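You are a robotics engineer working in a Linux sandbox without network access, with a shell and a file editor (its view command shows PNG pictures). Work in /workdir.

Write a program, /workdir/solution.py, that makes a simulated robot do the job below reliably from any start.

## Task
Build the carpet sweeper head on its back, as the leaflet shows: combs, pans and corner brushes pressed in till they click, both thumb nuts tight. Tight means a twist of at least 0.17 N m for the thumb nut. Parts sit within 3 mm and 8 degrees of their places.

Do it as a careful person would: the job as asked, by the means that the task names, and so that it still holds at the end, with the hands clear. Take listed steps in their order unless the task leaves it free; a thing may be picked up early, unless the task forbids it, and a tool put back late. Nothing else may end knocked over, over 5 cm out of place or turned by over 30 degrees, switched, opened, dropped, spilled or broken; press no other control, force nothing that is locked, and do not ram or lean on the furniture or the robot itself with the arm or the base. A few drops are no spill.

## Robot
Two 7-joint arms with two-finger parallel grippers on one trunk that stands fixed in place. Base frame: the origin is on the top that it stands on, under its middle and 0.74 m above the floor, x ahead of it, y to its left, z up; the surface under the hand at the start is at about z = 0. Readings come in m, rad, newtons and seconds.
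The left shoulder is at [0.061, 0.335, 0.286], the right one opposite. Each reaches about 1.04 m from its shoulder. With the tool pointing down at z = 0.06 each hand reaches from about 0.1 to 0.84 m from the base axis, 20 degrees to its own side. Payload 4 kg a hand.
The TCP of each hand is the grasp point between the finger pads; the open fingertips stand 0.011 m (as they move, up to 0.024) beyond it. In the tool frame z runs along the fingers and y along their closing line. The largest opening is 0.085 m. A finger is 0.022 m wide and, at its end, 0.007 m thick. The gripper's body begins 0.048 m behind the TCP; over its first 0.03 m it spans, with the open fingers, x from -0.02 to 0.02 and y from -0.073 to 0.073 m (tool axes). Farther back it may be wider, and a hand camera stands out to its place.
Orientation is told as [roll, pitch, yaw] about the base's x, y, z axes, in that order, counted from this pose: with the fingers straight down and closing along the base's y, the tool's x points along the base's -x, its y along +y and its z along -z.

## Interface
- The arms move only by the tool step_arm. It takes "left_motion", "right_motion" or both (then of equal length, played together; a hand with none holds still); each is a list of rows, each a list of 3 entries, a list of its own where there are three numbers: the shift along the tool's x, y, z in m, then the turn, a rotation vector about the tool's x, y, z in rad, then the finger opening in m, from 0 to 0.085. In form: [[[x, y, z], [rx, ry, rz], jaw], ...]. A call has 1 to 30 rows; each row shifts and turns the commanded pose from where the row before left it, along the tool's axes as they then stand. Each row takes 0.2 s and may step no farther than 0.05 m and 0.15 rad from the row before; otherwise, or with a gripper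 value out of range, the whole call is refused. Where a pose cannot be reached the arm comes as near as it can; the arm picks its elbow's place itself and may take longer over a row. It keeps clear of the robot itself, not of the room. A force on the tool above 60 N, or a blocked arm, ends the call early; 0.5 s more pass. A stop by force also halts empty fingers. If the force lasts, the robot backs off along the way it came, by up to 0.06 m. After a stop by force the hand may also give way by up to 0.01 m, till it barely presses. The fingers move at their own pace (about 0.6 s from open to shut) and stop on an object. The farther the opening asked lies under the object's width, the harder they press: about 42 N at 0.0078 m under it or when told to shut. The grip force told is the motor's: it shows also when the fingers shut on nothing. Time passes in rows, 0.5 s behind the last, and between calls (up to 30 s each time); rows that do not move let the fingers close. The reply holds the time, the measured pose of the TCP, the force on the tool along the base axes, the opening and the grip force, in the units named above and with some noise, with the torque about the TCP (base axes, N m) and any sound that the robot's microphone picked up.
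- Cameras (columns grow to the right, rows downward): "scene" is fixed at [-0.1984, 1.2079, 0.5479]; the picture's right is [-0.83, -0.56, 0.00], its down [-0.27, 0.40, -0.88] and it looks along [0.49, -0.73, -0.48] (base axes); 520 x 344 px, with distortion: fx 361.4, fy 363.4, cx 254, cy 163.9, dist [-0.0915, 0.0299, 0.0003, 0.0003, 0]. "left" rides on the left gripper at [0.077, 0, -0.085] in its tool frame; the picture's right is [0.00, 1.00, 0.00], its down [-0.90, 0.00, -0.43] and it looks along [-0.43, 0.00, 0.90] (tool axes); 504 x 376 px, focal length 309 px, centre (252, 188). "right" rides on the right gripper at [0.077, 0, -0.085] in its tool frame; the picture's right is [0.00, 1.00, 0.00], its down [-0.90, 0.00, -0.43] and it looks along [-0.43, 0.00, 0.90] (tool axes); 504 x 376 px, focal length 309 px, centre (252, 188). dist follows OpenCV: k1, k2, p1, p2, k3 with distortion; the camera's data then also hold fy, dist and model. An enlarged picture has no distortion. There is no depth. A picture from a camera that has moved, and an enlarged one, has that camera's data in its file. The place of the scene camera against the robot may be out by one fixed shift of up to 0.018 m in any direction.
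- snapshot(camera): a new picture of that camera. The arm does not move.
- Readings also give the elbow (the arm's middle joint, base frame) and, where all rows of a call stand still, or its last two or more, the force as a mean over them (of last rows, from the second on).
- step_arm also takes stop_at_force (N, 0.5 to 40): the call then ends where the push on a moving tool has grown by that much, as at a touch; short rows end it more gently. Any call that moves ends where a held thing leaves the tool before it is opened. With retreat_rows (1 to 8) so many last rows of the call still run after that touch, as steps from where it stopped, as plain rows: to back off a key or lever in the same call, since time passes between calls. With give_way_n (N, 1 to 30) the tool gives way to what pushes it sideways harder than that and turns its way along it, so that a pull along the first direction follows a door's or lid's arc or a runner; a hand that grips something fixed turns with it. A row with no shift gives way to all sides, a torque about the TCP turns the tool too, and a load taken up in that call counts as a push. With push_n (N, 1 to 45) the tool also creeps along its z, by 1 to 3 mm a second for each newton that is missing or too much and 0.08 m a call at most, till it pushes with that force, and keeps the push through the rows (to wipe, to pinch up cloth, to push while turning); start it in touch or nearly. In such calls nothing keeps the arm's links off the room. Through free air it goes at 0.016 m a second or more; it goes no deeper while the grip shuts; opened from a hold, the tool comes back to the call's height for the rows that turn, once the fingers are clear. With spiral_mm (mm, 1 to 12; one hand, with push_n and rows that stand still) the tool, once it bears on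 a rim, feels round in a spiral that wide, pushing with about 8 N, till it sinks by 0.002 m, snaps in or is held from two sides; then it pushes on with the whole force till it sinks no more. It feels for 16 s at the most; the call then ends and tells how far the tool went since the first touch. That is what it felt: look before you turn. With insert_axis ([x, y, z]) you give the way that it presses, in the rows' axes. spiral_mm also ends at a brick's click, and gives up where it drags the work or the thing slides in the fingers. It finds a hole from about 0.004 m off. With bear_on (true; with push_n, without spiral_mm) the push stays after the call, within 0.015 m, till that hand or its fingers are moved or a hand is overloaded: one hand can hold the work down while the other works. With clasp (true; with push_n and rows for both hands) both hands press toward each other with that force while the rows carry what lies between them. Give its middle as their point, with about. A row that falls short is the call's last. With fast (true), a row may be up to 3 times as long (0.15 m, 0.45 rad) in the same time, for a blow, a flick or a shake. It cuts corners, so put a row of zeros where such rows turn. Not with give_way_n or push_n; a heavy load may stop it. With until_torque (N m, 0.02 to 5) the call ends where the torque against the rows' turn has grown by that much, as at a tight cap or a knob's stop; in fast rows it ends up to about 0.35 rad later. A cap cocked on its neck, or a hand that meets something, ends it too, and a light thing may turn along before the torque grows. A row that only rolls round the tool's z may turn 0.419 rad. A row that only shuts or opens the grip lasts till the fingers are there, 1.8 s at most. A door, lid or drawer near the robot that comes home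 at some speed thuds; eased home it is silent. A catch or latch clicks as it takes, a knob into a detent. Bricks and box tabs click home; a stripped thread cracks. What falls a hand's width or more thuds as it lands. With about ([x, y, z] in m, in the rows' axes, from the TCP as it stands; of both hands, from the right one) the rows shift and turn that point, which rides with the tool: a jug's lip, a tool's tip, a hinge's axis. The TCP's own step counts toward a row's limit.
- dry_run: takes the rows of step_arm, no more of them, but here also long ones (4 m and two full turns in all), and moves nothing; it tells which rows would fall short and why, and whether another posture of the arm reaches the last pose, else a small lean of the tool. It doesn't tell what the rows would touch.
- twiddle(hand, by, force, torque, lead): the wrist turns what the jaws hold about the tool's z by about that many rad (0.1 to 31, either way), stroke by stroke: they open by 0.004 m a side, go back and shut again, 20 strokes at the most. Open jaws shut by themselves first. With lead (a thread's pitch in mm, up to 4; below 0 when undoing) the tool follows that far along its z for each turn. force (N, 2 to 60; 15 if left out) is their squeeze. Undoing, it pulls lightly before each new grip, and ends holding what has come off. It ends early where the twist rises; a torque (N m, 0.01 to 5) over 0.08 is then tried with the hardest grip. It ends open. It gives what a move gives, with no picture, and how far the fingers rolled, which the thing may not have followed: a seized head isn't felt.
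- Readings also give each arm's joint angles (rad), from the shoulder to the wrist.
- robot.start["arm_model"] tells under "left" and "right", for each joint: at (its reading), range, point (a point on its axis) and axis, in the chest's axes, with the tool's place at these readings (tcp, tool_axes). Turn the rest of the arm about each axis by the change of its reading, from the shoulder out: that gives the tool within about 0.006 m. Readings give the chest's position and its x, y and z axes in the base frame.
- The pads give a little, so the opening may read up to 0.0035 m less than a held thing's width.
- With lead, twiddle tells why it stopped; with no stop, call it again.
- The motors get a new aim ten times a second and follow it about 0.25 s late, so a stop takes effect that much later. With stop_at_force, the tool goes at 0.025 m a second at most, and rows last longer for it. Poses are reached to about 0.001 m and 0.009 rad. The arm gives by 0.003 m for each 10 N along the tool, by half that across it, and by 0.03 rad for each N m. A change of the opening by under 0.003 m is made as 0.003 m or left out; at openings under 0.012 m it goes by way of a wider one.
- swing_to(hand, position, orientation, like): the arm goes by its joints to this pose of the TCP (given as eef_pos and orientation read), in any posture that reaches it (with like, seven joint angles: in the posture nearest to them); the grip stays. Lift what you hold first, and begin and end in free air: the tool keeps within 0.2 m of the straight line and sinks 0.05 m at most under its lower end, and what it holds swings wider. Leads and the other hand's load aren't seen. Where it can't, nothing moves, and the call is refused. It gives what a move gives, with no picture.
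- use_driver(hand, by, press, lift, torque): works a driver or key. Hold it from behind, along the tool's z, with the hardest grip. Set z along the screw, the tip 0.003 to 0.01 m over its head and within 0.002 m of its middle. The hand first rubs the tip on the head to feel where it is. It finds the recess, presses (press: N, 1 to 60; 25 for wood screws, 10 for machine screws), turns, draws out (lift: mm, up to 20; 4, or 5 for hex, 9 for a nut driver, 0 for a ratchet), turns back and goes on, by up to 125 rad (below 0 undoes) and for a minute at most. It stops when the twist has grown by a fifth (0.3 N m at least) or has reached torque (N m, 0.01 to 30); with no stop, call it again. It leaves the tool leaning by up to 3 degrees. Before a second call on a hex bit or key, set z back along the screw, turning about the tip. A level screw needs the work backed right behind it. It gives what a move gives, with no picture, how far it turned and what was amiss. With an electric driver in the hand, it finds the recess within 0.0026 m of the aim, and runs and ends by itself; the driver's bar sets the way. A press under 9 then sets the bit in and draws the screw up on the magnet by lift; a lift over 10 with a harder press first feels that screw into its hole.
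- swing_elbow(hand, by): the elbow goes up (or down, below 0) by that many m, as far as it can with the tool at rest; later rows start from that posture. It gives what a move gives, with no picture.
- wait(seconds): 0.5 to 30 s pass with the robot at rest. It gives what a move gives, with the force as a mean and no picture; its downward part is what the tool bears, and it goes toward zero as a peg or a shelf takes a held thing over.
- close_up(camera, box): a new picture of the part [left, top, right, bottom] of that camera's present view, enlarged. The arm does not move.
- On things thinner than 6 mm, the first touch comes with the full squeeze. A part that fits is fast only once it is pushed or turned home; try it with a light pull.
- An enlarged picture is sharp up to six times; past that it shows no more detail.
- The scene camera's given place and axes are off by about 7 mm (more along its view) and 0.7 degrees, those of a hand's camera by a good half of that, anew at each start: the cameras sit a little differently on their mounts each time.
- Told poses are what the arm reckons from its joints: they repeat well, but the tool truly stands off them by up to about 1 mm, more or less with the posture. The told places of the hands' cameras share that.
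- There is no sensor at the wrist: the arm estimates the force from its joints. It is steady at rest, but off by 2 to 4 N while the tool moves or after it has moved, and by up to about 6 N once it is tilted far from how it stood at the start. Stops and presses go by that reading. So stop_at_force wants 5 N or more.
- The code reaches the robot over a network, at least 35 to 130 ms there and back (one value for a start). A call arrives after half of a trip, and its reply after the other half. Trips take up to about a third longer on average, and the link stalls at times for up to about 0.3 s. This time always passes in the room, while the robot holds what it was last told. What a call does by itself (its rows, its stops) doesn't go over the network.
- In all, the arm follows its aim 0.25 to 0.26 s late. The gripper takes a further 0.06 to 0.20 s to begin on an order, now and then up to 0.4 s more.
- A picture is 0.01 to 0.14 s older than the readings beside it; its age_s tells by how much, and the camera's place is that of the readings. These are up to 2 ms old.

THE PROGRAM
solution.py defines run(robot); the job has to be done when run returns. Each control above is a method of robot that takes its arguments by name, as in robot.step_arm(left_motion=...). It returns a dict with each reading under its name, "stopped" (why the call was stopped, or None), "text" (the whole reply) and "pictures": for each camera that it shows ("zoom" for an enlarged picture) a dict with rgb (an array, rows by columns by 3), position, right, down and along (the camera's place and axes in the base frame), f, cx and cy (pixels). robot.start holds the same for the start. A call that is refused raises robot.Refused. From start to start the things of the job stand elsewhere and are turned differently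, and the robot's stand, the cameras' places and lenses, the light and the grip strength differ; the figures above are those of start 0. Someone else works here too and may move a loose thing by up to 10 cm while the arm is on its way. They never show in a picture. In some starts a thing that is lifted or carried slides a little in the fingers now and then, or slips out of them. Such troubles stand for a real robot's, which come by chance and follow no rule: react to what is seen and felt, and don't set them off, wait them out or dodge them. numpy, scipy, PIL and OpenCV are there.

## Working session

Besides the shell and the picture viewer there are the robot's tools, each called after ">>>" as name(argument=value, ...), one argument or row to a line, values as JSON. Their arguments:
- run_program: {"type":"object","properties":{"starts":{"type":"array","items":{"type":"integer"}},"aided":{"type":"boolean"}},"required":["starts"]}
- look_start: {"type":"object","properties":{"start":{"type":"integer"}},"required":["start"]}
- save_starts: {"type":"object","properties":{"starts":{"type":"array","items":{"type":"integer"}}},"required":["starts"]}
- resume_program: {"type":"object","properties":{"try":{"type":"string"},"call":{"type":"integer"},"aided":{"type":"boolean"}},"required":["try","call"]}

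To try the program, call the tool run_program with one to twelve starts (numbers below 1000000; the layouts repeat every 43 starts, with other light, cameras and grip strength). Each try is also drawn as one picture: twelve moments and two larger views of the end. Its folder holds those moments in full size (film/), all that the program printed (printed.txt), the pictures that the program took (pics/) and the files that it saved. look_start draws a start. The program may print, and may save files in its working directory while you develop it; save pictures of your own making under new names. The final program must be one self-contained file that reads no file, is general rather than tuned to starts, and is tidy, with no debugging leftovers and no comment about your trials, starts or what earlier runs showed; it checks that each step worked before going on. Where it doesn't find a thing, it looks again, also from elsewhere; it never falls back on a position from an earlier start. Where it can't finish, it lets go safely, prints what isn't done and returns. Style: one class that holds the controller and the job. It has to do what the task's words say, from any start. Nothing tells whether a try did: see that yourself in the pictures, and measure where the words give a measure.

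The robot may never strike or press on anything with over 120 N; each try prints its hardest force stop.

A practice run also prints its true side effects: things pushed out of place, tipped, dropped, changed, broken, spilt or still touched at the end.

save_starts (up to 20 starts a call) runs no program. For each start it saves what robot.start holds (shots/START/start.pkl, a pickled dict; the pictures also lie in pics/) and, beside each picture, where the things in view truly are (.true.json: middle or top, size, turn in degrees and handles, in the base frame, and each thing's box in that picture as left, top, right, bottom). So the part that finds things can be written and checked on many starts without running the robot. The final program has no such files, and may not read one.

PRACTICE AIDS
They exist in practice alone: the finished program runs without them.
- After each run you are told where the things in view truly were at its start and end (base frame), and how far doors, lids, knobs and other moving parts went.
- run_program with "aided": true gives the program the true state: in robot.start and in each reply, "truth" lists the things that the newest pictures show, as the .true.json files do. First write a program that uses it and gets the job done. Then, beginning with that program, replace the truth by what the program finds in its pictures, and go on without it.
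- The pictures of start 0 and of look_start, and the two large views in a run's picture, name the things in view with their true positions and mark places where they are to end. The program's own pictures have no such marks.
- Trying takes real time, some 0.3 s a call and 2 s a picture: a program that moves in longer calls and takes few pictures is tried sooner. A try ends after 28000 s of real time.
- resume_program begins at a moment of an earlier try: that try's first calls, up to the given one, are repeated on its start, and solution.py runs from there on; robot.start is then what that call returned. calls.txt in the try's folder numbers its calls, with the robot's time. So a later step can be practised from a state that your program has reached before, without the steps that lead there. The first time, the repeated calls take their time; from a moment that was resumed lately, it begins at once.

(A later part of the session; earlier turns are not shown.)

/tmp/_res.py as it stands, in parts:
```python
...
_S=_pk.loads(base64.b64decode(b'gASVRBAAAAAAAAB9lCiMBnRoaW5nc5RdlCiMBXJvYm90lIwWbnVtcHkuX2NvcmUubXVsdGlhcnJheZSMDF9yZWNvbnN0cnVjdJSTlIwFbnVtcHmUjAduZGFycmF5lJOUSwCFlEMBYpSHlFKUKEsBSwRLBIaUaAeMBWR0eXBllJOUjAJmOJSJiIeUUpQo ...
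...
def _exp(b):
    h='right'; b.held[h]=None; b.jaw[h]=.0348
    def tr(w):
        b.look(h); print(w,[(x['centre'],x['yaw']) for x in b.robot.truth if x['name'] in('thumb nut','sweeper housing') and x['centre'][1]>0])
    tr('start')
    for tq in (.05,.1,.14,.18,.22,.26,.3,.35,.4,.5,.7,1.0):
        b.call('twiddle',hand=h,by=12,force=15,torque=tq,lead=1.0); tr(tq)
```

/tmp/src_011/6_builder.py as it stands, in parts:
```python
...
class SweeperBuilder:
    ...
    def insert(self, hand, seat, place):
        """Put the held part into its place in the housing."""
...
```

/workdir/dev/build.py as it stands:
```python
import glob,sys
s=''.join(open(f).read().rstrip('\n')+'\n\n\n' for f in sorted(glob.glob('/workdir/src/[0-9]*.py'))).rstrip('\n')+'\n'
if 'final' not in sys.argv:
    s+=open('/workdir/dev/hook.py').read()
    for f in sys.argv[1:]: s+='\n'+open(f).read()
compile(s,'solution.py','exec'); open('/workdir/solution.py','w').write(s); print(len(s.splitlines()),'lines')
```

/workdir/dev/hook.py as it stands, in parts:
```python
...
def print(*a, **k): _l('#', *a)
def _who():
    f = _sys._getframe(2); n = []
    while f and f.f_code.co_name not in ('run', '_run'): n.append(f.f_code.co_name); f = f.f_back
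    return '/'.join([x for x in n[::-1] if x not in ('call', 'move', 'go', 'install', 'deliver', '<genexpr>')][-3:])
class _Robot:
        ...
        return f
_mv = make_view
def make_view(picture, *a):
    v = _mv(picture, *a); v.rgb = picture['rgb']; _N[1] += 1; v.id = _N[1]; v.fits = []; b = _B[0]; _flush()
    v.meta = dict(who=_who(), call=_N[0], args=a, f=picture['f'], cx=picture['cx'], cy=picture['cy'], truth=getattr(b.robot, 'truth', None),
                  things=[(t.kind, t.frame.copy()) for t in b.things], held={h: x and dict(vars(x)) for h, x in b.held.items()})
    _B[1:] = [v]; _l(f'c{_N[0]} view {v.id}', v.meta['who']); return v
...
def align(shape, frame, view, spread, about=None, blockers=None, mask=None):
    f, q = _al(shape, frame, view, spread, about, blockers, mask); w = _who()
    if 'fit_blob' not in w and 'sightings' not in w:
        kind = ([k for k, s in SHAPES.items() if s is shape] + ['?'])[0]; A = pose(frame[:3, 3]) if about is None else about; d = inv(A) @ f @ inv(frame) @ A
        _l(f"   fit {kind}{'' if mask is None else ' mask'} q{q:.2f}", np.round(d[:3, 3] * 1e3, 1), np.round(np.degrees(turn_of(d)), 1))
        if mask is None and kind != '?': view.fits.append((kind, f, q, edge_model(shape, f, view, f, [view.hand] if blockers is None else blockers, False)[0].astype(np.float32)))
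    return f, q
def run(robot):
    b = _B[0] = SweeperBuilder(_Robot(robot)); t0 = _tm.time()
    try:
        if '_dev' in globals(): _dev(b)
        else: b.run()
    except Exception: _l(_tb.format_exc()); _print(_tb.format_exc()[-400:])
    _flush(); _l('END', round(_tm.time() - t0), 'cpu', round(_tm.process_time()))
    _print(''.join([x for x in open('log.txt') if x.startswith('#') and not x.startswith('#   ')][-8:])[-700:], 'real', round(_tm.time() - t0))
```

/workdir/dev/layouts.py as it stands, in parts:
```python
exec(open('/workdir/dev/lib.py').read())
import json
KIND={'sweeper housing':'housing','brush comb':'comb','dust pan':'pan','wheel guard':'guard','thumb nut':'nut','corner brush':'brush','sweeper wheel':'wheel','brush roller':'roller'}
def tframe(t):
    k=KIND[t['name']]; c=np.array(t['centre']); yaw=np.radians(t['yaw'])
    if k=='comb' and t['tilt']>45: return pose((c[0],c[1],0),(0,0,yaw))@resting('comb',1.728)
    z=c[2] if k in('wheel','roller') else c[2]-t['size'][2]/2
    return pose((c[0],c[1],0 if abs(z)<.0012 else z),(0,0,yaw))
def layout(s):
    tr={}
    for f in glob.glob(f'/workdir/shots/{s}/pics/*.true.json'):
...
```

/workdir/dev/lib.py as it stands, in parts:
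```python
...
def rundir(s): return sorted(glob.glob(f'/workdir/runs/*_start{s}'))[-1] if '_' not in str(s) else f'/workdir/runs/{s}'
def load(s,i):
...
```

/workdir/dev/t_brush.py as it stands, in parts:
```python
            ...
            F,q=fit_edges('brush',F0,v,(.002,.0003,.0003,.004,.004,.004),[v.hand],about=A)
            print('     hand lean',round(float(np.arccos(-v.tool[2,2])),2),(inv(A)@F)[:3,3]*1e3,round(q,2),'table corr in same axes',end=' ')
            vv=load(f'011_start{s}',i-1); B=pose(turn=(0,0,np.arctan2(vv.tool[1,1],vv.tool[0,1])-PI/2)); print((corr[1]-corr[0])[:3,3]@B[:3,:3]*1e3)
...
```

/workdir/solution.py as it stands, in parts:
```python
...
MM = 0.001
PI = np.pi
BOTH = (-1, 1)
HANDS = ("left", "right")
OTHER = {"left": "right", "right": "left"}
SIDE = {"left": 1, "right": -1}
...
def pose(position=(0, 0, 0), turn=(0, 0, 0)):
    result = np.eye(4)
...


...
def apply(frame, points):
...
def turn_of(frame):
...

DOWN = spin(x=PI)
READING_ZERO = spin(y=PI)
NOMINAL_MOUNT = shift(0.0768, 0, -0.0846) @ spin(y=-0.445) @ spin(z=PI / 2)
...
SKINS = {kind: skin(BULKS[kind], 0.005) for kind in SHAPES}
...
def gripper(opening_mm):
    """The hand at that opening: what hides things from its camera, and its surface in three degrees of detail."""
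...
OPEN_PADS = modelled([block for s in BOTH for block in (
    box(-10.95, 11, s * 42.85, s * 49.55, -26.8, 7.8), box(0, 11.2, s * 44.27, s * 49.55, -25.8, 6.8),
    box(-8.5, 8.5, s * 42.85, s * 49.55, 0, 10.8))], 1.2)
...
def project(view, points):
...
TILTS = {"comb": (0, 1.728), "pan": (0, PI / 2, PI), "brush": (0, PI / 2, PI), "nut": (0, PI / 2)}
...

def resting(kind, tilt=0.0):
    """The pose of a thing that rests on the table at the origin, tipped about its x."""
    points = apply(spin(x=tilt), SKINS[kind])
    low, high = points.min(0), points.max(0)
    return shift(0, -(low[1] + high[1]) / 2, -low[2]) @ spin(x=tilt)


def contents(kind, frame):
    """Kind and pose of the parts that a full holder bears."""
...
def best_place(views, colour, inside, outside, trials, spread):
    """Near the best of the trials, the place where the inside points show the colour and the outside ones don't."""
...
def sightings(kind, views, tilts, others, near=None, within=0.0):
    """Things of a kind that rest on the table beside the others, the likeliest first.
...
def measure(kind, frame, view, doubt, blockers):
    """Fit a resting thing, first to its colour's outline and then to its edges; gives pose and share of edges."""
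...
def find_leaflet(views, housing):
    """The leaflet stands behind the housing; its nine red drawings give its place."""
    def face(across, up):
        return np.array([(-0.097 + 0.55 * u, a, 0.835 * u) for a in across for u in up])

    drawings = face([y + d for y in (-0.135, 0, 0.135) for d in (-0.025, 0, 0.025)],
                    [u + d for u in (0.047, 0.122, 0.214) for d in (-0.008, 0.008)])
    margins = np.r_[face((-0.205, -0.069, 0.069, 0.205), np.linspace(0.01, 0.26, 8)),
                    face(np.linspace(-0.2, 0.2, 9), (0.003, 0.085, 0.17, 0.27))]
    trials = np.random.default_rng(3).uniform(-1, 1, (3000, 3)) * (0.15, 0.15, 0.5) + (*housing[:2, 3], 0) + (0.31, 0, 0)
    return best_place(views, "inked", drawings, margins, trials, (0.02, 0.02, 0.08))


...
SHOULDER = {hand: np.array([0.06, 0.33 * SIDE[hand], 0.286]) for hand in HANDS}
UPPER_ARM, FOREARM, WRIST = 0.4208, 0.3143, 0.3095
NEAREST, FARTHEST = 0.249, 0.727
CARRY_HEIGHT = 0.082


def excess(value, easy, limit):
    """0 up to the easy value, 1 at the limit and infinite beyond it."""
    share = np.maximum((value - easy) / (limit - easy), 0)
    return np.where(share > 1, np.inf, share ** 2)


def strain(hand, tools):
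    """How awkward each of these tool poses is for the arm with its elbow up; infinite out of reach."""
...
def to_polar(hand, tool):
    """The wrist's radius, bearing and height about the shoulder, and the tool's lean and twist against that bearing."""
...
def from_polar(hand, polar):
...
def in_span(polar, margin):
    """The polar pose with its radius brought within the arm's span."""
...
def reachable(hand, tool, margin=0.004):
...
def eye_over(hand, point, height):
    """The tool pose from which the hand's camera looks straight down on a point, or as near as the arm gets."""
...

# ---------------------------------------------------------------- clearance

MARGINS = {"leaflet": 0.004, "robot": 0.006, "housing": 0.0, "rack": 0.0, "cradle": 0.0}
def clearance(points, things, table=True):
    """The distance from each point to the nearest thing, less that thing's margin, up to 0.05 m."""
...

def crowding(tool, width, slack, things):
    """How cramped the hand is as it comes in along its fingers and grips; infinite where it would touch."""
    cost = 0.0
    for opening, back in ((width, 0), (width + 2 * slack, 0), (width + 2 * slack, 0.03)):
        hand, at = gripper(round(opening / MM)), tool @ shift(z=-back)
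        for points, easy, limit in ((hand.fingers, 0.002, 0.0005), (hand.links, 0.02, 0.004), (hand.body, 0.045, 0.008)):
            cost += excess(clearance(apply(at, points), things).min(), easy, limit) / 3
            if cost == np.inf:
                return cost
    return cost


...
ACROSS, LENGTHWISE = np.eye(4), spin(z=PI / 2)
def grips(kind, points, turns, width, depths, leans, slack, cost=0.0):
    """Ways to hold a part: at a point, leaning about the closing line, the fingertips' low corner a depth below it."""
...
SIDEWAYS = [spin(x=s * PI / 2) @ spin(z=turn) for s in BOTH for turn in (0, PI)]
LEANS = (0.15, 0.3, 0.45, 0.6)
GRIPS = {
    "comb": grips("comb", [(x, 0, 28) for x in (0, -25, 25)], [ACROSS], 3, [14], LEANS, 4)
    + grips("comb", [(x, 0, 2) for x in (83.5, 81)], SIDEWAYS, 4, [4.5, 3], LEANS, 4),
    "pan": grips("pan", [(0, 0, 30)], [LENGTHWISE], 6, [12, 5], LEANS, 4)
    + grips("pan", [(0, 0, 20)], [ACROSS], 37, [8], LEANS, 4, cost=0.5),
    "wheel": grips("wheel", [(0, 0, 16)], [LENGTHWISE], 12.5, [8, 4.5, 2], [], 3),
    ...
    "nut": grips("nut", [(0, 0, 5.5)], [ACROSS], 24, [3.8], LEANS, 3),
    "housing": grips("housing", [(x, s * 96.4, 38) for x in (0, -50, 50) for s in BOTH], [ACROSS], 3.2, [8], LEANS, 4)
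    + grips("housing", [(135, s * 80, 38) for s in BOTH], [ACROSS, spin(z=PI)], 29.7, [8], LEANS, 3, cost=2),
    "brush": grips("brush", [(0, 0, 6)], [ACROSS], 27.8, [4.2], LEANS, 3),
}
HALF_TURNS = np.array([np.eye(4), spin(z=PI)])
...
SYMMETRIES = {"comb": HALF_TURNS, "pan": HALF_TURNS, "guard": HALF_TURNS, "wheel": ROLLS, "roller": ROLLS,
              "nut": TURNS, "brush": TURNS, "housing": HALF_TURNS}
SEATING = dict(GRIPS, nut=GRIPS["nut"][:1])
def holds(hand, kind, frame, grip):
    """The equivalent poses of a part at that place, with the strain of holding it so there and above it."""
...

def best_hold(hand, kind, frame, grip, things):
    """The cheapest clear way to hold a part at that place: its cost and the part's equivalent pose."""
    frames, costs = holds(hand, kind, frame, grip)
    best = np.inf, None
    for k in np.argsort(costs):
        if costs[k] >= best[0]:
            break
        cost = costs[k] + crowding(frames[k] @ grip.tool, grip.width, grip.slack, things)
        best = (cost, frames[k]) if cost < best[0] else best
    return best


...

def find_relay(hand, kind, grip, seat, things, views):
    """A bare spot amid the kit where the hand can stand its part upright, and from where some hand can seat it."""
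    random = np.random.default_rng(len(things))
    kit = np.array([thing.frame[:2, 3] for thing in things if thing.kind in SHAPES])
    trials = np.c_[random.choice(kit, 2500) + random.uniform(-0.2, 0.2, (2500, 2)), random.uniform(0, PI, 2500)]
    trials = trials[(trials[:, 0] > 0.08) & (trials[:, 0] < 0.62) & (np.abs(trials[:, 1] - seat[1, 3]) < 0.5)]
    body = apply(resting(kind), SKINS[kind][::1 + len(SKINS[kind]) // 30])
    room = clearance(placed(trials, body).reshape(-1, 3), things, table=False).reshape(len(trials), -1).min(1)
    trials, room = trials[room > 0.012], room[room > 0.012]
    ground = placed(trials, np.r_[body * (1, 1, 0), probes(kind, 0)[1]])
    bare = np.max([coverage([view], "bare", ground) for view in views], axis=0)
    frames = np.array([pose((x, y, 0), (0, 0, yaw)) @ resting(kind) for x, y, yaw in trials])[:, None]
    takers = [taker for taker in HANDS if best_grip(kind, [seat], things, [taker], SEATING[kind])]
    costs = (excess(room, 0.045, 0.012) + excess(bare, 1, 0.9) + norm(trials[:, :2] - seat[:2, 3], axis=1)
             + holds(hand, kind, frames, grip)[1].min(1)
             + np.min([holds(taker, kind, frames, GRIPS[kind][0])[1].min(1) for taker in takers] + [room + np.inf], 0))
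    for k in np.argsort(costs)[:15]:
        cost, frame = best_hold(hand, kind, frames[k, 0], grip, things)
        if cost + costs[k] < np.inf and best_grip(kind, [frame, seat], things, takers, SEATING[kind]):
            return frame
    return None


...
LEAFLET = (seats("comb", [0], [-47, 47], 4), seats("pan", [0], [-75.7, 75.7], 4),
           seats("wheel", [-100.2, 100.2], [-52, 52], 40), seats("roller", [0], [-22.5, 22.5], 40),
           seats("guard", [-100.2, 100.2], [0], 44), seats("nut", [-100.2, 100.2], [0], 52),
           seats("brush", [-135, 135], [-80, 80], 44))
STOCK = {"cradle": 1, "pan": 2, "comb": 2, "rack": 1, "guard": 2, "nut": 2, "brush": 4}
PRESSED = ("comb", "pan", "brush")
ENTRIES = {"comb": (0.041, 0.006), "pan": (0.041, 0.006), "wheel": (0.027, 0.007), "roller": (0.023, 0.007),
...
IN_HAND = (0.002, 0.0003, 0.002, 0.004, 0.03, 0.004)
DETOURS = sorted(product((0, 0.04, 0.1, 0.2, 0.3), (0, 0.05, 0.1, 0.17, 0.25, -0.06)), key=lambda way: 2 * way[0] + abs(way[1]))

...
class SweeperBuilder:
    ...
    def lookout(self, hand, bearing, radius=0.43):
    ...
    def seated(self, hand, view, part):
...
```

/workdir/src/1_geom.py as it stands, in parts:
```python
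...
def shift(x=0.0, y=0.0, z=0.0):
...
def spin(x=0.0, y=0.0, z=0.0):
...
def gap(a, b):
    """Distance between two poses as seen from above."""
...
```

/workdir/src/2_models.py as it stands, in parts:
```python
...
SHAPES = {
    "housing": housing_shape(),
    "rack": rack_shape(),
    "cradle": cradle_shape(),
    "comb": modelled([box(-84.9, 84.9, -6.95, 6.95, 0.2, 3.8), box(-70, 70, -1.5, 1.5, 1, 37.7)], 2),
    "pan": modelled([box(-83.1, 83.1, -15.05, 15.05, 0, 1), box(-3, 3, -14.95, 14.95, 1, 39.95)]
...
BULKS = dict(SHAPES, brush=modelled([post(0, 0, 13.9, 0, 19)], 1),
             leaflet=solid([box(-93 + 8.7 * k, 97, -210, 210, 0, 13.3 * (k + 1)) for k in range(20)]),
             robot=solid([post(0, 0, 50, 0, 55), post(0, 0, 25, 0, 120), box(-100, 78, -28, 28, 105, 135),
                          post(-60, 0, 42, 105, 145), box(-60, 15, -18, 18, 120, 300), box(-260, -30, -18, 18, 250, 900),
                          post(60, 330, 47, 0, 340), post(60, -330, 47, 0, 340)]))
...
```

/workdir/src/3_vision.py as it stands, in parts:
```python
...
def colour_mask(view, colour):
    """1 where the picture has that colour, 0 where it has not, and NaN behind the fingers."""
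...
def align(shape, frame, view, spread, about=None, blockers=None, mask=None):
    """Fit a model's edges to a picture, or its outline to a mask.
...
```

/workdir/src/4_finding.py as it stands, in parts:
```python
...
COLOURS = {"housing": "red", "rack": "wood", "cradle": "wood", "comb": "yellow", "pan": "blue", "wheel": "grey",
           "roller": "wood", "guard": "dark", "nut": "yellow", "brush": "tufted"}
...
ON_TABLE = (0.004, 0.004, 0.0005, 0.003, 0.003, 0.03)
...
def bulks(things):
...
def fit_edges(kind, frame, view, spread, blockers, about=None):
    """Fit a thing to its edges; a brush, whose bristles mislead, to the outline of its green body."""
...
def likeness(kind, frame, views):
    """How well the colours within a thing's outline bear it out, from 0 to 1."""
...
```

View /workdir/v/a.png

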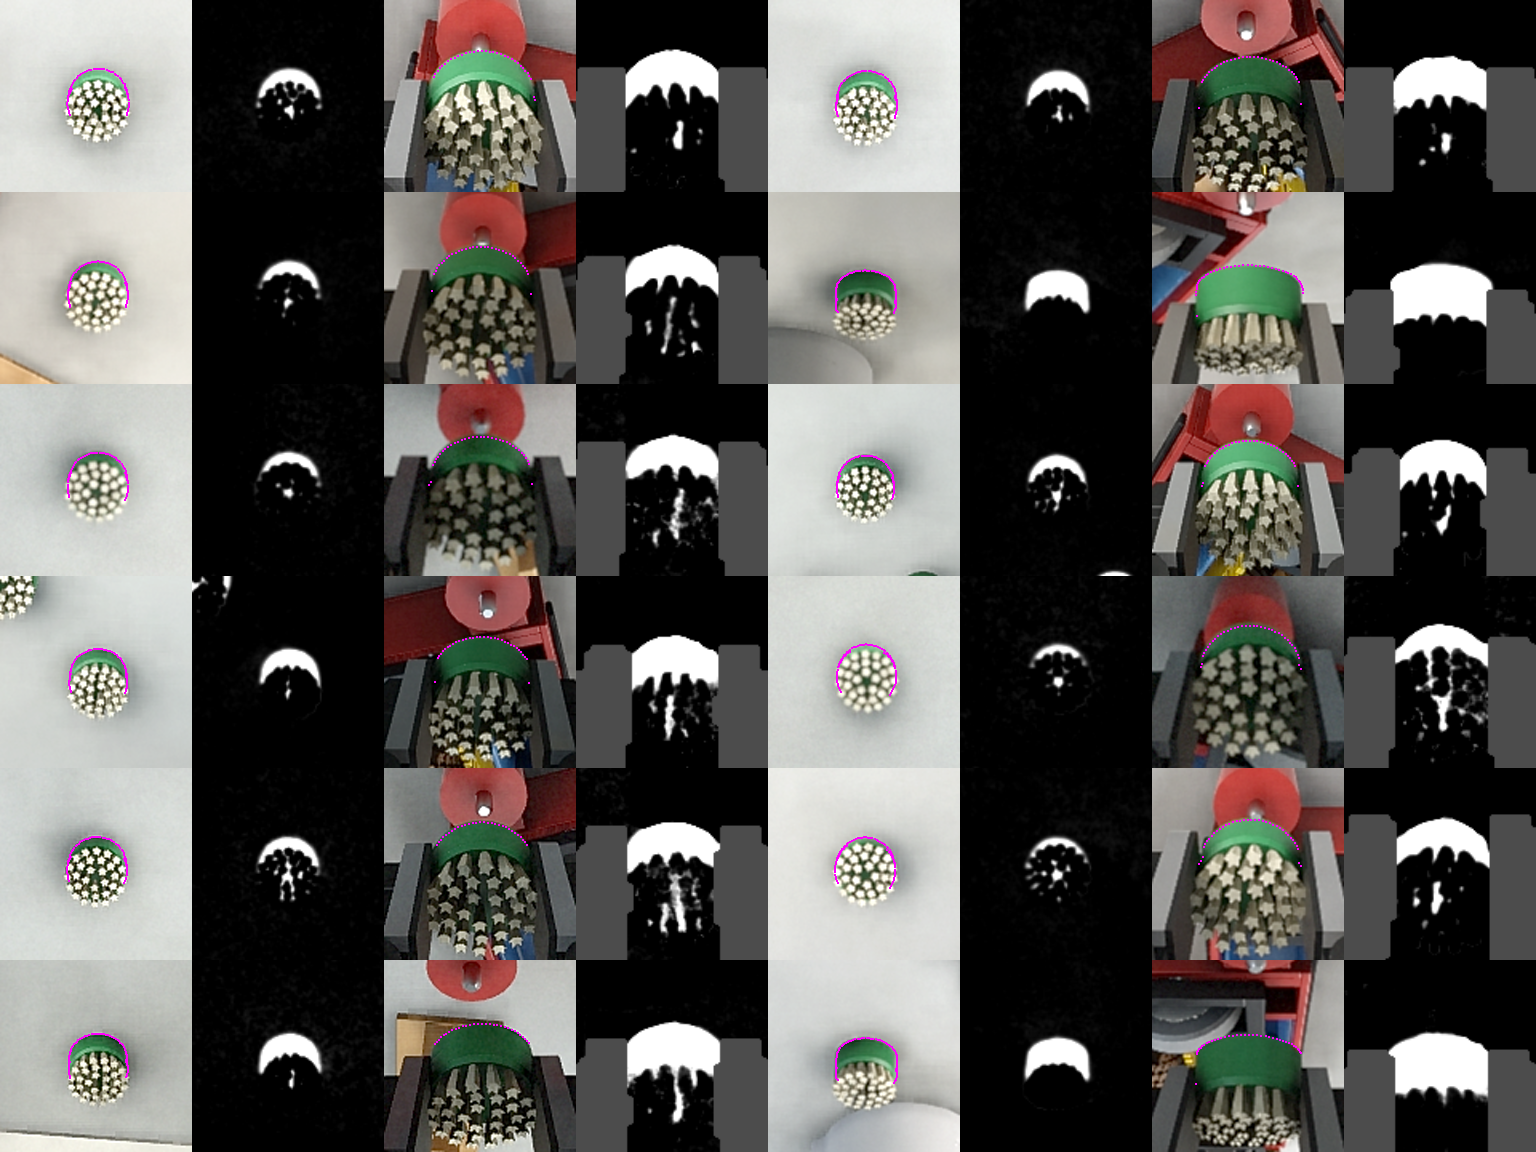

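```bash
cd /workdir && cat > /tmp/e.py <<'EOF'
import sys; sys.path.insert(0,'/workdir/dev'); from ed import sub
sub(3,'''            "green": np.clip(6 * (tint[..., 1] - tint[..., [0, 2]].max(2)) / (value + 0.1), 0, 1),
''','''            "green": green,
            "greenness": np.clip(4 * (tint[..., 1] - tint[..., [0, 2]].max(2)), 0, 2),
''')
sub(4,'''    return align(SHAPES[kind], frame, view, spread, about, blockers, colour_mask(view, "green") if kind == "brush" else None)
''','''    mask = colour_mask(view, "greenness") if kind == "brush" else None
    return align(SHAPES[kind], frame, view, spread, about, blockers, mask)
''')
EOF
python3 /tmp/e.py; OMP_NUM_THREADS=1 python3 dev/t_brush.py | paste - - - | sed -E 's/ +/ /g;s/table corr in same axes/tc/' | cut -f2,3 &
cat > dev/t_q.py <<'EOF'
exec(open('/workdir/dev/lib.py').read())
from collections import defaultdict
R=defaultdict(list); rng=np.random.default_rng(0)
for s in sys.argv[1:]:
    d=rundir(s); n=len(glob.glob(d+'/v*.pkl'))
    for i in range(9,n+1):
        m,fits=pickle.load(open(f'{d}/v{i:03}.pkl','rb'))
        if not m['who'].startswith('pick') or not fits: continue
        v=load(s,i); k,F=fits[0][:2]; t=min([t for t in v.things if t.kind==k],key=lambda t:gap(t.frame,F))
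        bl=[v.hand]+bulks([o for o in v.things if o is not t and gap(o.frame,F)<.25])
        def q(F):
            G,o=align(BULKS[k],F,v,ON_TABLE,blockers=bl,mask=colour_mask(v,COLOURS[k])); G,e=fit_edges(k,G,v,np.multiply(ON_TABLE,.5),bl); return o,e,likeness(k,G,[v]),gap(G,fits[0][1])
        R[k,'true'].append(q(t.frame)[:3])
        for r in (.02,.04,.07):
            a=rng.uniform(0,7); x=q(shift(r*np.cos(a),r*np.sin(a))@t.frame@spin(z=rng.normal()*.1))
            if x[3]>.004: R[k,'false'].append(x[:3])
for k,x in sorted(R.items()):
    x=np.array(x); m=x[:,:2].mean(1); print(k,len(x),'outline',np.percentile(x[:,0],[0,50,100]),'edges',np.percentile(x[:,1],[0,50,100]),'like',np.percentile(x[:,2],[0,50,100]),'mean',np.percentile(m,[0,10,90,100]))
EOF
OMP_NUM_THREADS=1 python3 dev/t_q.py 011_start1 011_start2 011_start4 011_start5 011_start16 011_start20 > /tmp/q.txt; wait; cat /tmp/q.txt
```

```text
 direct [ 0.05 -0.03 0.32] 0.69	 hand lean 0.0 [-3.34 -0.09 -0.07] 0.71 tc [-2.76 0.72 0.24]
 direct [-0.06 -0.02 -0.11] 0.82	 hand lean 0.15 [0.62 0.12 0.01] 0.69 tc [ 0.24 0.17 -0.13]
 direct [-0.03 -0.01 -0.21] 0.61	 hand lean 0.01 [-0.76 -0.19 -0.02] 0.75 tc [-0.32 0.99 -0.47]
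 direct [-0.1 -0.24 -0.2 ] 0.9	 hand lean 0.6 [-2.84 0.01 -0.21] 0.78 tc [ 0.41 0.01 -0.37]
 direct [ 0.08 -0.18 -0.75] 0.41	 hand lean 0.0 [0.26 0.05 0.01] 0.74 tc [ 0.11 0.02 -0.34]
 direct [-0.05 -0.06 0.18] 0.67	 hand lean 0.0 [-1.04 -0.07 -0.03] 0.69 tc [-1.08 0.32 0.36]
 direct [-0.02 0.06 -0.19] 0.77	 hand lean 0.15 [ 0.26 -0.12 -0.01] 0.74 tc [ 0.46 -0.21 -0.34]
 direct [-0.01 0.08 -0.19] 0.33	 hand lean 0.15 [-2.12 -0. -0.04] 0.68 tc [-2.4 -0.52 -0.23]
 direct [0.04 0.05 0.01] 0.62	 hand lean 0.01 [-0.7 -0. -0.02] 0.67 tc [-0.28 -0.49 -0.03]
 direct [-0.05 0.01 -0.16] 0.71	 hand lean 0.0 [-1.78 -0.01 -0.04] 0.81 tc [-1.83 1.03 -0.11]
 direct [ 0. 0.05 -0.17] 0.74	 hand lean 0.15 [ 1.36 -0.14 0.01] 0.77 tc [ 0.66 -0.17 -0.33]
 direct [-0.28 -0.01 -0.91] 0.53	 hand lean 0.0 [ 1.33 -0.23 0.01] 0.76 tc [ 0.1 0.03 -0.3 ]
 direct [-0.01 0.09 0.4 ] 0.66	 hand lean 0.01 [-0.28 -0.12 -0. ] 0.87 tc [-0.45 0.29 0.25]
 direct [ 0. 0.03 -0.28] 0.49	 hand lean 0.15 [ 1.4 -0.11 -0. ] 0.71 tc [-0.14 -0.01 -0.27]
 direct [-0. 0.13 -0.18] 0.83	 hand lean 0.31 [-0.54 0.07 -0.02] 0.81 tc [ 0. -0.09 -0.2 ]
 direct [-0.13 -0.23 -0.24] 0.93	 hand lean 0.6 [ 0.95 -0.04 0.01] 0.73 tc [ 0.21 0.18 -0.27]
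 direct [0.01 0.04 0.02] 0.69	 hand lean 0.01 [-0.21 -0.03 0. ] 0.76 tc [-0.81 -0.11 0.03]
 direct [-0.15 0.05 -0.61] 0.66	 hand lean 0.0 [-0.38 -0.02 -0.02] 0.77 tc [-0.45 -0.35 -0.36]
 direct [-0.12 0.02 0.09] 0.45	 hand lean 0.0 [-1.61 -0.07 -0.02] 0.72 tc [-1.27 0.89 0.11]
('brush', 'false') 54 outline [0.   0.   0.25] edges [0.   0.   0.24] like [0.   0.   0.57] mean [0.   0.   0.09 0.21]
('brush', 'true') 19 outline [0.32 0.56 0.7 ] edges [0.34 0.67 0.93] like [0.38 0.78 1.  ] mean [0.36 0.47 0.71 0.73]
('comb', 'false') 33 outline [0.   0.   0.89] edges [0.   0.4  0.89] like [0.   0.01 1.  ] mean [0.   0.03 0.83 0.88]
('comb', 'true') 12 outline [0.91 0.98 1.  ] edges [0.91 0.95 0.99] like [0.88 1.   1.  ] mean [0.93 0.93 0.99 1.  ]
('cradle', 'false') 29 outline [0.  0.1 0.8] edges [0.   0.23 0.73] like [0.28 0.68 0.93] mean [0.   0.03 0.56 0.76]
('cradle', 'true') 12 outline [0.86 0.95 1.  ] edges [0.86 0.95 0.98] like [0.9  0.96 0.99] mean [0.9  0.91 0.96 0.99]
('guard', 'false') 36 outline [0.   0.19 0.58] edges [0.  0.4 0.7] like [0.   0.19 0.9 ] mean [0.   0.01 0.59 0.64]
('guard', 'true') 12 outline [0.44 0.58 0.79] edges [0.95 0.98 1.  ] like [1. 1. 1.] mean [0.71 0.73 0.88 0.89]
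('nut', 'false') 35 outline [0.   0.   0.22] edges [0.   0.   0.53] like [0.   0.   0.59] mean [0.   0.   0.23 0.34]
('nut', 'true') 12 outline [0.59 0.67 1.  ] edges [0.87 0.96 0.99] like [0.92 0.94 0.98] mean [0.73 0.77 0.98 0.99]
('pan', 'false') 34 outline [0.   0.02 0.71] edges [0.03 0.22 0.76] like [0.   0.43 0.93] mean [0.01 0.04 0.61 0.72]
('pan', 'true') 12 outline [0.84 0.94 0.97] edges [0.75 0.82 0.96] like [0.98 1.   1.  ] mean [0.8  0.85 0.94 0.95]
('rack', 'false') 64 outline [0.   0.03 0.56] edges [0.   0.21 0.74] like [0.   0.35 0.94] mean [0.   0.02 0.53 0.62]
('rack', 'true') 24 outline [0.61 0.77 0.87] edges [0.8  0.89 0.94] like [0.6  0.77 0.93] mean [0.76 0.78 0.86 0.9 ]
('roller', 'false') 3 outline [0.   0.02 0.15] edges [0.1  0.27 0.36] like [0.   0.15 0.71] mean [0.05 0.07 0.23 0.26]
('roller', 'true') 1 outline [0.71 0.71 0.71] edges [0.92 0.92 0.92] like [0.96 0.96 0.96] mean [0.82 0.82 0.82 0.82]
```

```bash
cd /workdir && cat > /tmp/e.py <<'EOF'
import sys; sys.path.insert(0,'/workdir/dev'); from ed import sub
sub(3,'''    return change, np.mean((strength > 5) & (np.abs(miss) < 1.5 * tolerance))
''','''    rare = (normals @ np.linalg.eigh(normals.T @ normals)[1][:, 0]) ** 4 + 1e-9
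    return change, np.average((strength > 5) & (np.abs(miss) < 1.5 * tolerance), weights=1 + rare / rare.mean())
''','''    """Robust least squares on the nearest strong edges."""''','''    """Robust least squares on the nearest strong edges. In the share of hits, the rarest direction counts extra."""''')
EOF
python3 /tmp/e.py; (OMP_NUM_THREADS=1 python3 dev/t_q.py 011_start1 011_start2 011_start4  > /tmp/q1.txt &  OMP_NUM_THREADS=1 python3 dev/t_q.py 011_start5 011_start16 011_start20 > /tmp/q2.txt; wait); sort /tmp/q1.txt /tmp/q2.txt | sed -E 's/ +/ /g;s/like \[[^]]*\]//'
```

```text
('brush', 'false') 22 outline [0. 0. 0.19] edges [0. 0. 0.15]  mean [0. 0. 0.11 0.14]
('brush', 'false') 29 outline [0. 0. 0.22] edges [0. 0. 0.1]  mean [0. 0. 0.07 0.12]
('brush', 'true') 11 outline [0.47 0.53 0.61] edges [0.39 0.83 0.96]  mean [0.48 0.62 0.72 0.73]
('brush', 'true') 8 outline [0.47 0.56 0.61] edges [0.61 0.83 0.94]  mean [0.59 0.62 0.72 0.75]
('comb', 'false') 17 outline [0. 0. 0.53] edges [0. 0.4 0.71]  mean [0. 0. 0.5 0.62]
('comb', 'false') 18 outline [0. 0.14 0.51] edges [0. 0.21 0.78]  mean [0. 0.01 0.54 0.64]
('comb', 'true') 6 outline [0.85 0.96 1. ] edges [0.91 0.97 1. ]  mean [0.89 0.9 0.99 1. ]
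('comb', 'true') 6 outline [0.86 0.91 0.97] edges [0.56 0.96 0.99]  mean [0.73 0.8 0.97 0.98]
('cradle', 'false') 15 outline [0. 0.1 0.48] edges [0. 0.17 0.66]  mean [0. 0.03 0.41 0.49]
('cradle', 'false') 15 outline [0. 0.11 0.68] edges [0. 0.13 0.59]  mean [0. 0.01 0.31 0.63]
('cradle', 'true') 6 outline [0.88 0.95 0.99] edges [0.8 0.92 0.96]  mean [0.86 0.88 0.95 0.95]
('cradle', 'true') 6 outline [0.93 0.95 1. ] edges [0.87 0.93 0.96]  mean [0.91 0.92 0.96 0.98]
('guard', 'false') 18 outline [0. 0.15 0.29] edges [0.02 0.26 0.49]  mean [0.01 0.04 0.33 0.39]
('guard', 'false') 18 outline [0. 0.1 0.3] edges [0. 0.19 0.41]  mean [0. 0.04 0.24 0.35]
('guard', 'true') 6 outline [0.46 0.51 0.57] edges [0.89 0.98 1. ]  mean [0.67 0.7 0.78 0.78]
('guard', 'true') 6 outline [0.5 0.59 0.66] edges [0.94 0.97 1. ]  mean [0.72 0.73 0.82 0.82]
('nut', 'false') 15 outline [0. 0. 0.15] edges [0. 0. 0.38]  mean [0. 0. 0.24 0.26]
('nut', 'false') 21 outline [0. 0. 0.2] edges [0. 0. 0.38]  mean [0. 0. 0.24 0.27]
('nut', 'true') 5 outline [0.54 0.55 0.59] edges [0.84 0.97 0.99]  mean [0.69 0.71 0.78 0.79]
('nut', 'true') 7 outline [0.55 0.73 1. ] edges [0.88 0.98 0.99]  mean [0.72 0.74 0.99 1. ]
('pan', 'false') 16 outline [0. 0.02 0.36] edges [0.04 0.14 0.36]  mean [0.03 0.03 0.34 0.34]
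('pan', 'false') 18 outline [0. 0.16 0.44] edges [0.06 0.18 0.36]  mean [0.04 0.05 0.32 0.4 ]
('pan', 'true') 6 outline [0.89 0.93 0.94] edges [0.85 0.88 0.95]  mean [0.87 0.88 0.94 0.94]
('pan', 'true') 6 outline [0.9 0.91 0.96] edges [0.81 0.87 0.91]  mean [0.86 0.87 0.92 0.92]
('rack', 'false') 31 outline [0. 0.05 0.39] edges [0. 0.13 0.66]  mean [0. 0.02 0.37 0.53]
('rack', 'false') 32 outline [0. 0.05 0.39] edges [0. 0.18 0.67]  mean [0. 0.02 0.42 0.52]
('rack', 'true') 12 outline [0.71 0.84 0.89] edges [0.77 0.89 0.94]  mean [0.8 0.81 0.89 0.9 ]
('rack', 'true') 12 outline [0.83 0.88 0.92] edges [0.75 0.88 0.93]  mean [0.79 0.85 0.9 0.91]
('roller', 'false') 3 outline [0. 0.02 0.15] edges [0.08 0.25 0.31]  mean [0.04 0.06 0.21 0.23]
('roller', 'true') 1 outline [0.6 0.6 0.6] edges [0.9 0.9 0.9]  mean [0.75 0.75 0.75 0.75]
```

```bash
cd /workdir && cat > src/6_builder.py <<'EOF'
class Trouble(Exception):
    """A step went wrong and may be tried again."""


class SweeperBuilder:
    """Drives both arms, keeps track of the things on the table, and does the job."""

    def __init__(self, robot):
        self.robot, self.state, self.sounds = robot, robot.start, ""
        self.jaw = dict.fromkeys(HANDS, OPEN)
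        self.mount = dict.fromkeys(HANDS, NOMINAL_MOUNT)
        self.held = dict.fromkeys(HANDS)
        self.things, self.overview, self.shunned = [new_thing("robot", np.eye(4))], [], []
        self.housing = self.home = None

    # ------------------------------------------------------------ moving

    def ask(self, control, **arguments):
        try:
            reply = getattr(self.robot, control)(**arguments)
        except self.robot.Refused as refusal:
            raise Trouble(f"{control} was refused: {refusal}") from None
        self.sounds += str(reply.get("heard", ""))
        return reply

    def call(self, control, **arguments):
        """Use a control that gives readings, and notice a part that has left the fingers. Gives why it stopped."""
        self.state = self.ask(control, **arguments)
        for hand, part in self.held.items():
            if part and self.jaw[hand] == 0 and self.opening(hand) < 0.4 * part.width:
                self.give_up_hold(hand, self.tool(hand) @ part.tool_part)
                self.lose(part, f"slipped out of the {hand} hand")
        return self.state["stopped"]

    def tool(self, hand):
        turn = Rotation.from_euler("xyz", self.state[f"{hand}_orientation"]).as_rotvec()
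        return pose(self.state[f"{hand}_eef_pos"], turn) @ READING_ZERO

    def opening(self, hand):
        return self.state[f"{hand}_opening"]

    def force(self, hand):
        return np.array(self.state.get(f"{hand}_mean force", self.state[f"{hand}_ft_force"]))

    def rows(self, hand, poses, pace=1.0):
        """Rows that lead the tool from where it stands through these poses."""
        rows, last = [], self.tool(hand)
        for goal in poses:
            step = inv(last) @ goal
            way, turn = step[:3, 3], turn_of(step)
            count = int(max(norm(way) / 0.049, norm(turn) / 0.147) / pace) + 1
            rows += [[(way @ pose(turn=turn * k / count)[:3, :3] / count).tolist(), (turn / count).tolist(), self.jaw[hand]]
                     for k in range(count)]
            last = goal
        return rows

    def move(self, hand, *poses, pace=1.0, rest=0, **options):
        """Go through the poses in straight lines, then rest some rows. Gives the reason if the move was stopped."""
        rows = self.rows(hand, poses, pace) + [[[0, 0, 0], [0, 0, 0], self.jaw[hand]]] * rest
        for k in range(0, len(rows), 30):
            if self.call("step_arm", **{f"{hand}_motion": rows[k:k + 30]}, **options):
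                return self.state["stopped"]
        return None

    def go(self, hand, *poses, **options):
        """A move through free air."""
        if self.move(hand, *poses, **options):
            raise Trouble(f"the {hand} hand was stopped on its way")

    def settle(self, hand, goal, within=0.0005):
        """Correct the small rest of a move until the tool reads as standing at the goal."""
        for gain in (1, 0.7, 0.7, 0.5, 0.5, 0.5):
            miss = inv(self.tool(hand)) @ goal
            if max(norm(miss[:2, 3]), abs(miss[2, 3]) / 3, 0.08 * norm(turn_of(miss))) < within:
                return
            self.go(hand, self.tool(hand) @ pose(gain * miss[:3, 3], gain * turn_of(miss)), pace=0.3, rest=1)
        if norm((inv(goal) @ self.tool(hand))[:3, 3]) > 0.003:
            raise Trouble(f"the {hand} hand fell short")

    def feel(self, hand, goal, pace=0.1):
        """Move gently towards the goal. Tells whether the hand met something."""
        return self.move(hand, goal, pace=pace, stop_at_force=8) is not None

    def bear(self, hand, push, unloaded):
        """Shift the arm's aim so that it bears straight down with that force; unloaded is its reading in the air."""
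        self.move(hand, pose((self.force(hand) - unloaded - (0, 0, push)) * GIVE) @ self.tool(hand), rest=3)

    def touch_down(self, hand, depth):
        """Lower the held part until it bears lightly, by that depth at most. Gives the force read before."""
        self.move(hand, rest=3)
        unloaded = self.force(hand)
        if self.feel(hand, shift(z=-depth) @ self.tool(hand), pace=0.04):
            self.bear(hand, 3, unloaded)
        return unloaded

    def set_jaw(self, hand, opening):
        self.jaw[hand] = float(min(opening, OPEN))
        self.move(hand, rest=2)

    def back_off(self, hand, way=0.045, pace=0.25):
        """Draw the hand back along its fingers."""
        self.go(hand, reachable(hand, self.tool(hand) @ shift(z=-way), 0), pace=pace, rest=1)

    def swept(self, hand):
        """Points on the hand and on what it holds, in the tool's frame."""
        part = self.held[hand]
        shape = gripper(round((part.width if part else self.jaw[hand]) / MM))
        return np.vstack([shape.fingers[::7], shape.links[::3], shape.body]
                         + ([apply(part.tool_part, SKINS[part.kind][::5])] if part else []))

    def aloft(self, hand, tool):
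        """That tool pose, raised until the hand and its load are at carrying height."""
        return reachable(hand, shift(z=max(0, CARRY_HEIGHT - apply(tool, self.swept(hand))[:, 2].min())) @ tool)

    def travel(self, hand, goal):
        """Go to a pose at carrying height or over it, on an arc about the shoulder that clears the things."""
        if not self.held[hand]:
            self.jaw[hand] = OPEN
        start = self.aloft(hand, self.tool(hand))
        a, b, points = to_polar(hand, start), to_polar(hand, goal), self.swept(hand)
        ends = min(clearance(apply(tool, points), self.placed()).min() for tool in (start, goal))
        count = int(max(norm((b - a) * (1, max(a[0], b[0]), 1, 0, 0, 0)) / 0.042, norm((b - a)[3:]) / 0.12)) + 1
        for rise, inward in DETOURS:
            path, steps = [start], np.linspace(0, 1, count + 1 + int(50 * max(rise, abs(inward))))
            for t in steps[1:-1]:
                polar, bulge = a + t * (b - a), min(1, 4 * t, 4 - 4 * t)
                polar[2] += bulge * (rise + max(a[2], b[2]) - polar[2])
                polar[0] -= bulge * inward
                path.append(self.aloft(hand, from_polar(hand, in_span(polar, 0.025 * bulge))))
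            if (all(clearance(apply(tool, points), self.placed()).min() > min(0.015, ends - 0.002) for tool in path)
                    and self.in_reach(hand, path + [goal])):
                return self.go(hand, *path, goal, rest=1)
        raise Trouble(f"the {hand} hand has no clear way")

    def in_reach(self, hand, path):
        some = path[:-1:1 + len(path) // 20] + path[-1:]
        return "fall short" not in self.ask("dry_run", **{f"{hand}_motion": self.rows(hand, some, pace=20)})["text"]

    def parked(self, hand):
        return gap(self.tool(hand), lookout(hand, BEARINGS[0])) < 0.03

    def park(self, hand):
        """Take a hand out of the other's way, high on its own side."""
        if not self.parked(hand):
            self.travel(hand, lookout(hand, BEARINGS[0]))

    def unfold(self):
        """Bring both arms from any posture to their parking places, elbows up."""
        for hand in HANDS:
            self.move(hand, shift(-0.03, 0, max(0, 0.38 - self.tool(hand)[2, 3])) @ self.tool(hand))
        for hand in sorted(HANDS, key=lambda hand: -SIDE[hand] * self.tool(hand)[1, 3]):
            goal = lookout(hand, BEARINGS[0])
            orientation = Rotation.from_matrix((goal @ inv(READING_ZERO))[:3, :3]).as_euler("xyz")
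            self.call("swing_to", hand=hand, position=goal[:3, 3].tolist(), orientation=orientation.tolist(),
                      like=[-SIDE[hand] * BEARINGS[0], 0.1, 0, 1.6, 0, 1.0, 0])

    def withdraw(self):
        """After trouble, draw the empty hands back from whatever they touch, and lift a held part clear."""
        for hand in sorted(HANDS, key=lambda hand: self.held[hand] is not None):
            if self.held[hand]:
                self.go(hand, self.aloft(hand, self.tool(hand)), pace=0.25)
            elif not self.parked(hand):
                if self.jaw[hand] == 0:
                    self.set_jaw(hand, max(NARROWEST, self.opening(hand) + 0.006))
                self.back_off(hand)

    # ------------------------------------------------------------ what is where

    def add(self, thing):
        self.things.append(thing)
        return thing

    def placed(self, but=None):
        """The things whose places are known."""
        return [thing for thing in self.things if thing is not but and not (thing.lost or thing.base and thing.base.lost)]

    def loose(self, kind):
        return [thing for thing in self.things if thing.kind == kind and not thing.seat]

    def vacant(self, seats):
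        return [seat for seat in seats if not any(thing.seat is seat for thing in self.things)]

    def relocate(self, thing, frame):
        """Note a thing's new place; what it bears goes along."""
        for rider in self.things:
            if rider.base is thing:
                rider.frame = frame @ inv(thing.frame) @ rider.frame
        thing.frame = frame

    def lose(self, thing, how="is not in its place"):
        thing.lost, thing.base, thing.seat = True, None, None
        thing.mistaken.append(thing.frame)
        raise Trouble(f"the {thing.kind} {how}")

    # ------------------------------------------------------------ seeing

    def look(self, hand):
        picture = self.ask("snapshot", camera=hand)["pictures"][hand]
        return make_view(picture, self.tool(hand), self.mount[hand], self.opening(hand))

    def look_from(self, hand, tool):
        self.park(OTHER[hand])
        self.travel(hand, tool)
        return self.look(hand)

    def blockers(self, view, thing):
        """What may hide a thing in a picture."""
        found = [view.hand] + bulks(other for other in self.placed(thing) if gap(other.frame, thing.frame) < 0.25)
        for hand, part in self.held.items():
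            if part and part is not thing:
                found.append((BULKS[part.kind], self.tool(hand) @ part.tool_part))
            if not self.parked(hand) and gap(self.tool(hand), view.tool) > 0:
                found.append((gripper(round(self.opening(hand) / MM)).shape, self.tool(hand)))
        return found

    def calibrate(self, hand, views):
        """Find how the camera sits on the hand from where the open fingers show in its pictures."""
        fingers = Record(**vars(views[0]))
        fingers.image, fingers.camera = np.mean([view.image for view in views], axis=0), NOMINAL_MOUNT
        error, _ = align(OPEN_PADS, np.eye(4), fingers, [0.004] * 3 + [0.007] * 3, about=NOMINAL_MOUNT, blockers=[])
        self.mount[hand] = inv(error) @ NOMINAL_MOUNT
        for view in views:
            view.camera = view.tool @ self.mount[hand]

    def survey(self):
        """Look over the whole table and find the kit. What isn't seen counts as lost, to be searched for."""
        self.things, self.overview = self.things[:1], []
        self.unfold()
        for hand in HANDS:
            views = [self.look_from(hand, lookout(hand, bearing)) for bearing in BEARINGS]
            self.calibrate(hand, views)
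            self.overview += views
        self.housing, = self.take_stock("housing", 1, shift(x=0.4), 1.2)
        if self.housing.lost:
            self.find_again(self.housing)
        self.home = self.housing.frame
        self.add(new_thing("leaflet", find_leaflet(self.overview, self.home)))
        for kind, count in STOCK.items():
            for thing in self.take_stock(kind, count, self.home, 0.5 if count == 1 else 0.75):
                for part, frame in contents(kind, thing.frame):
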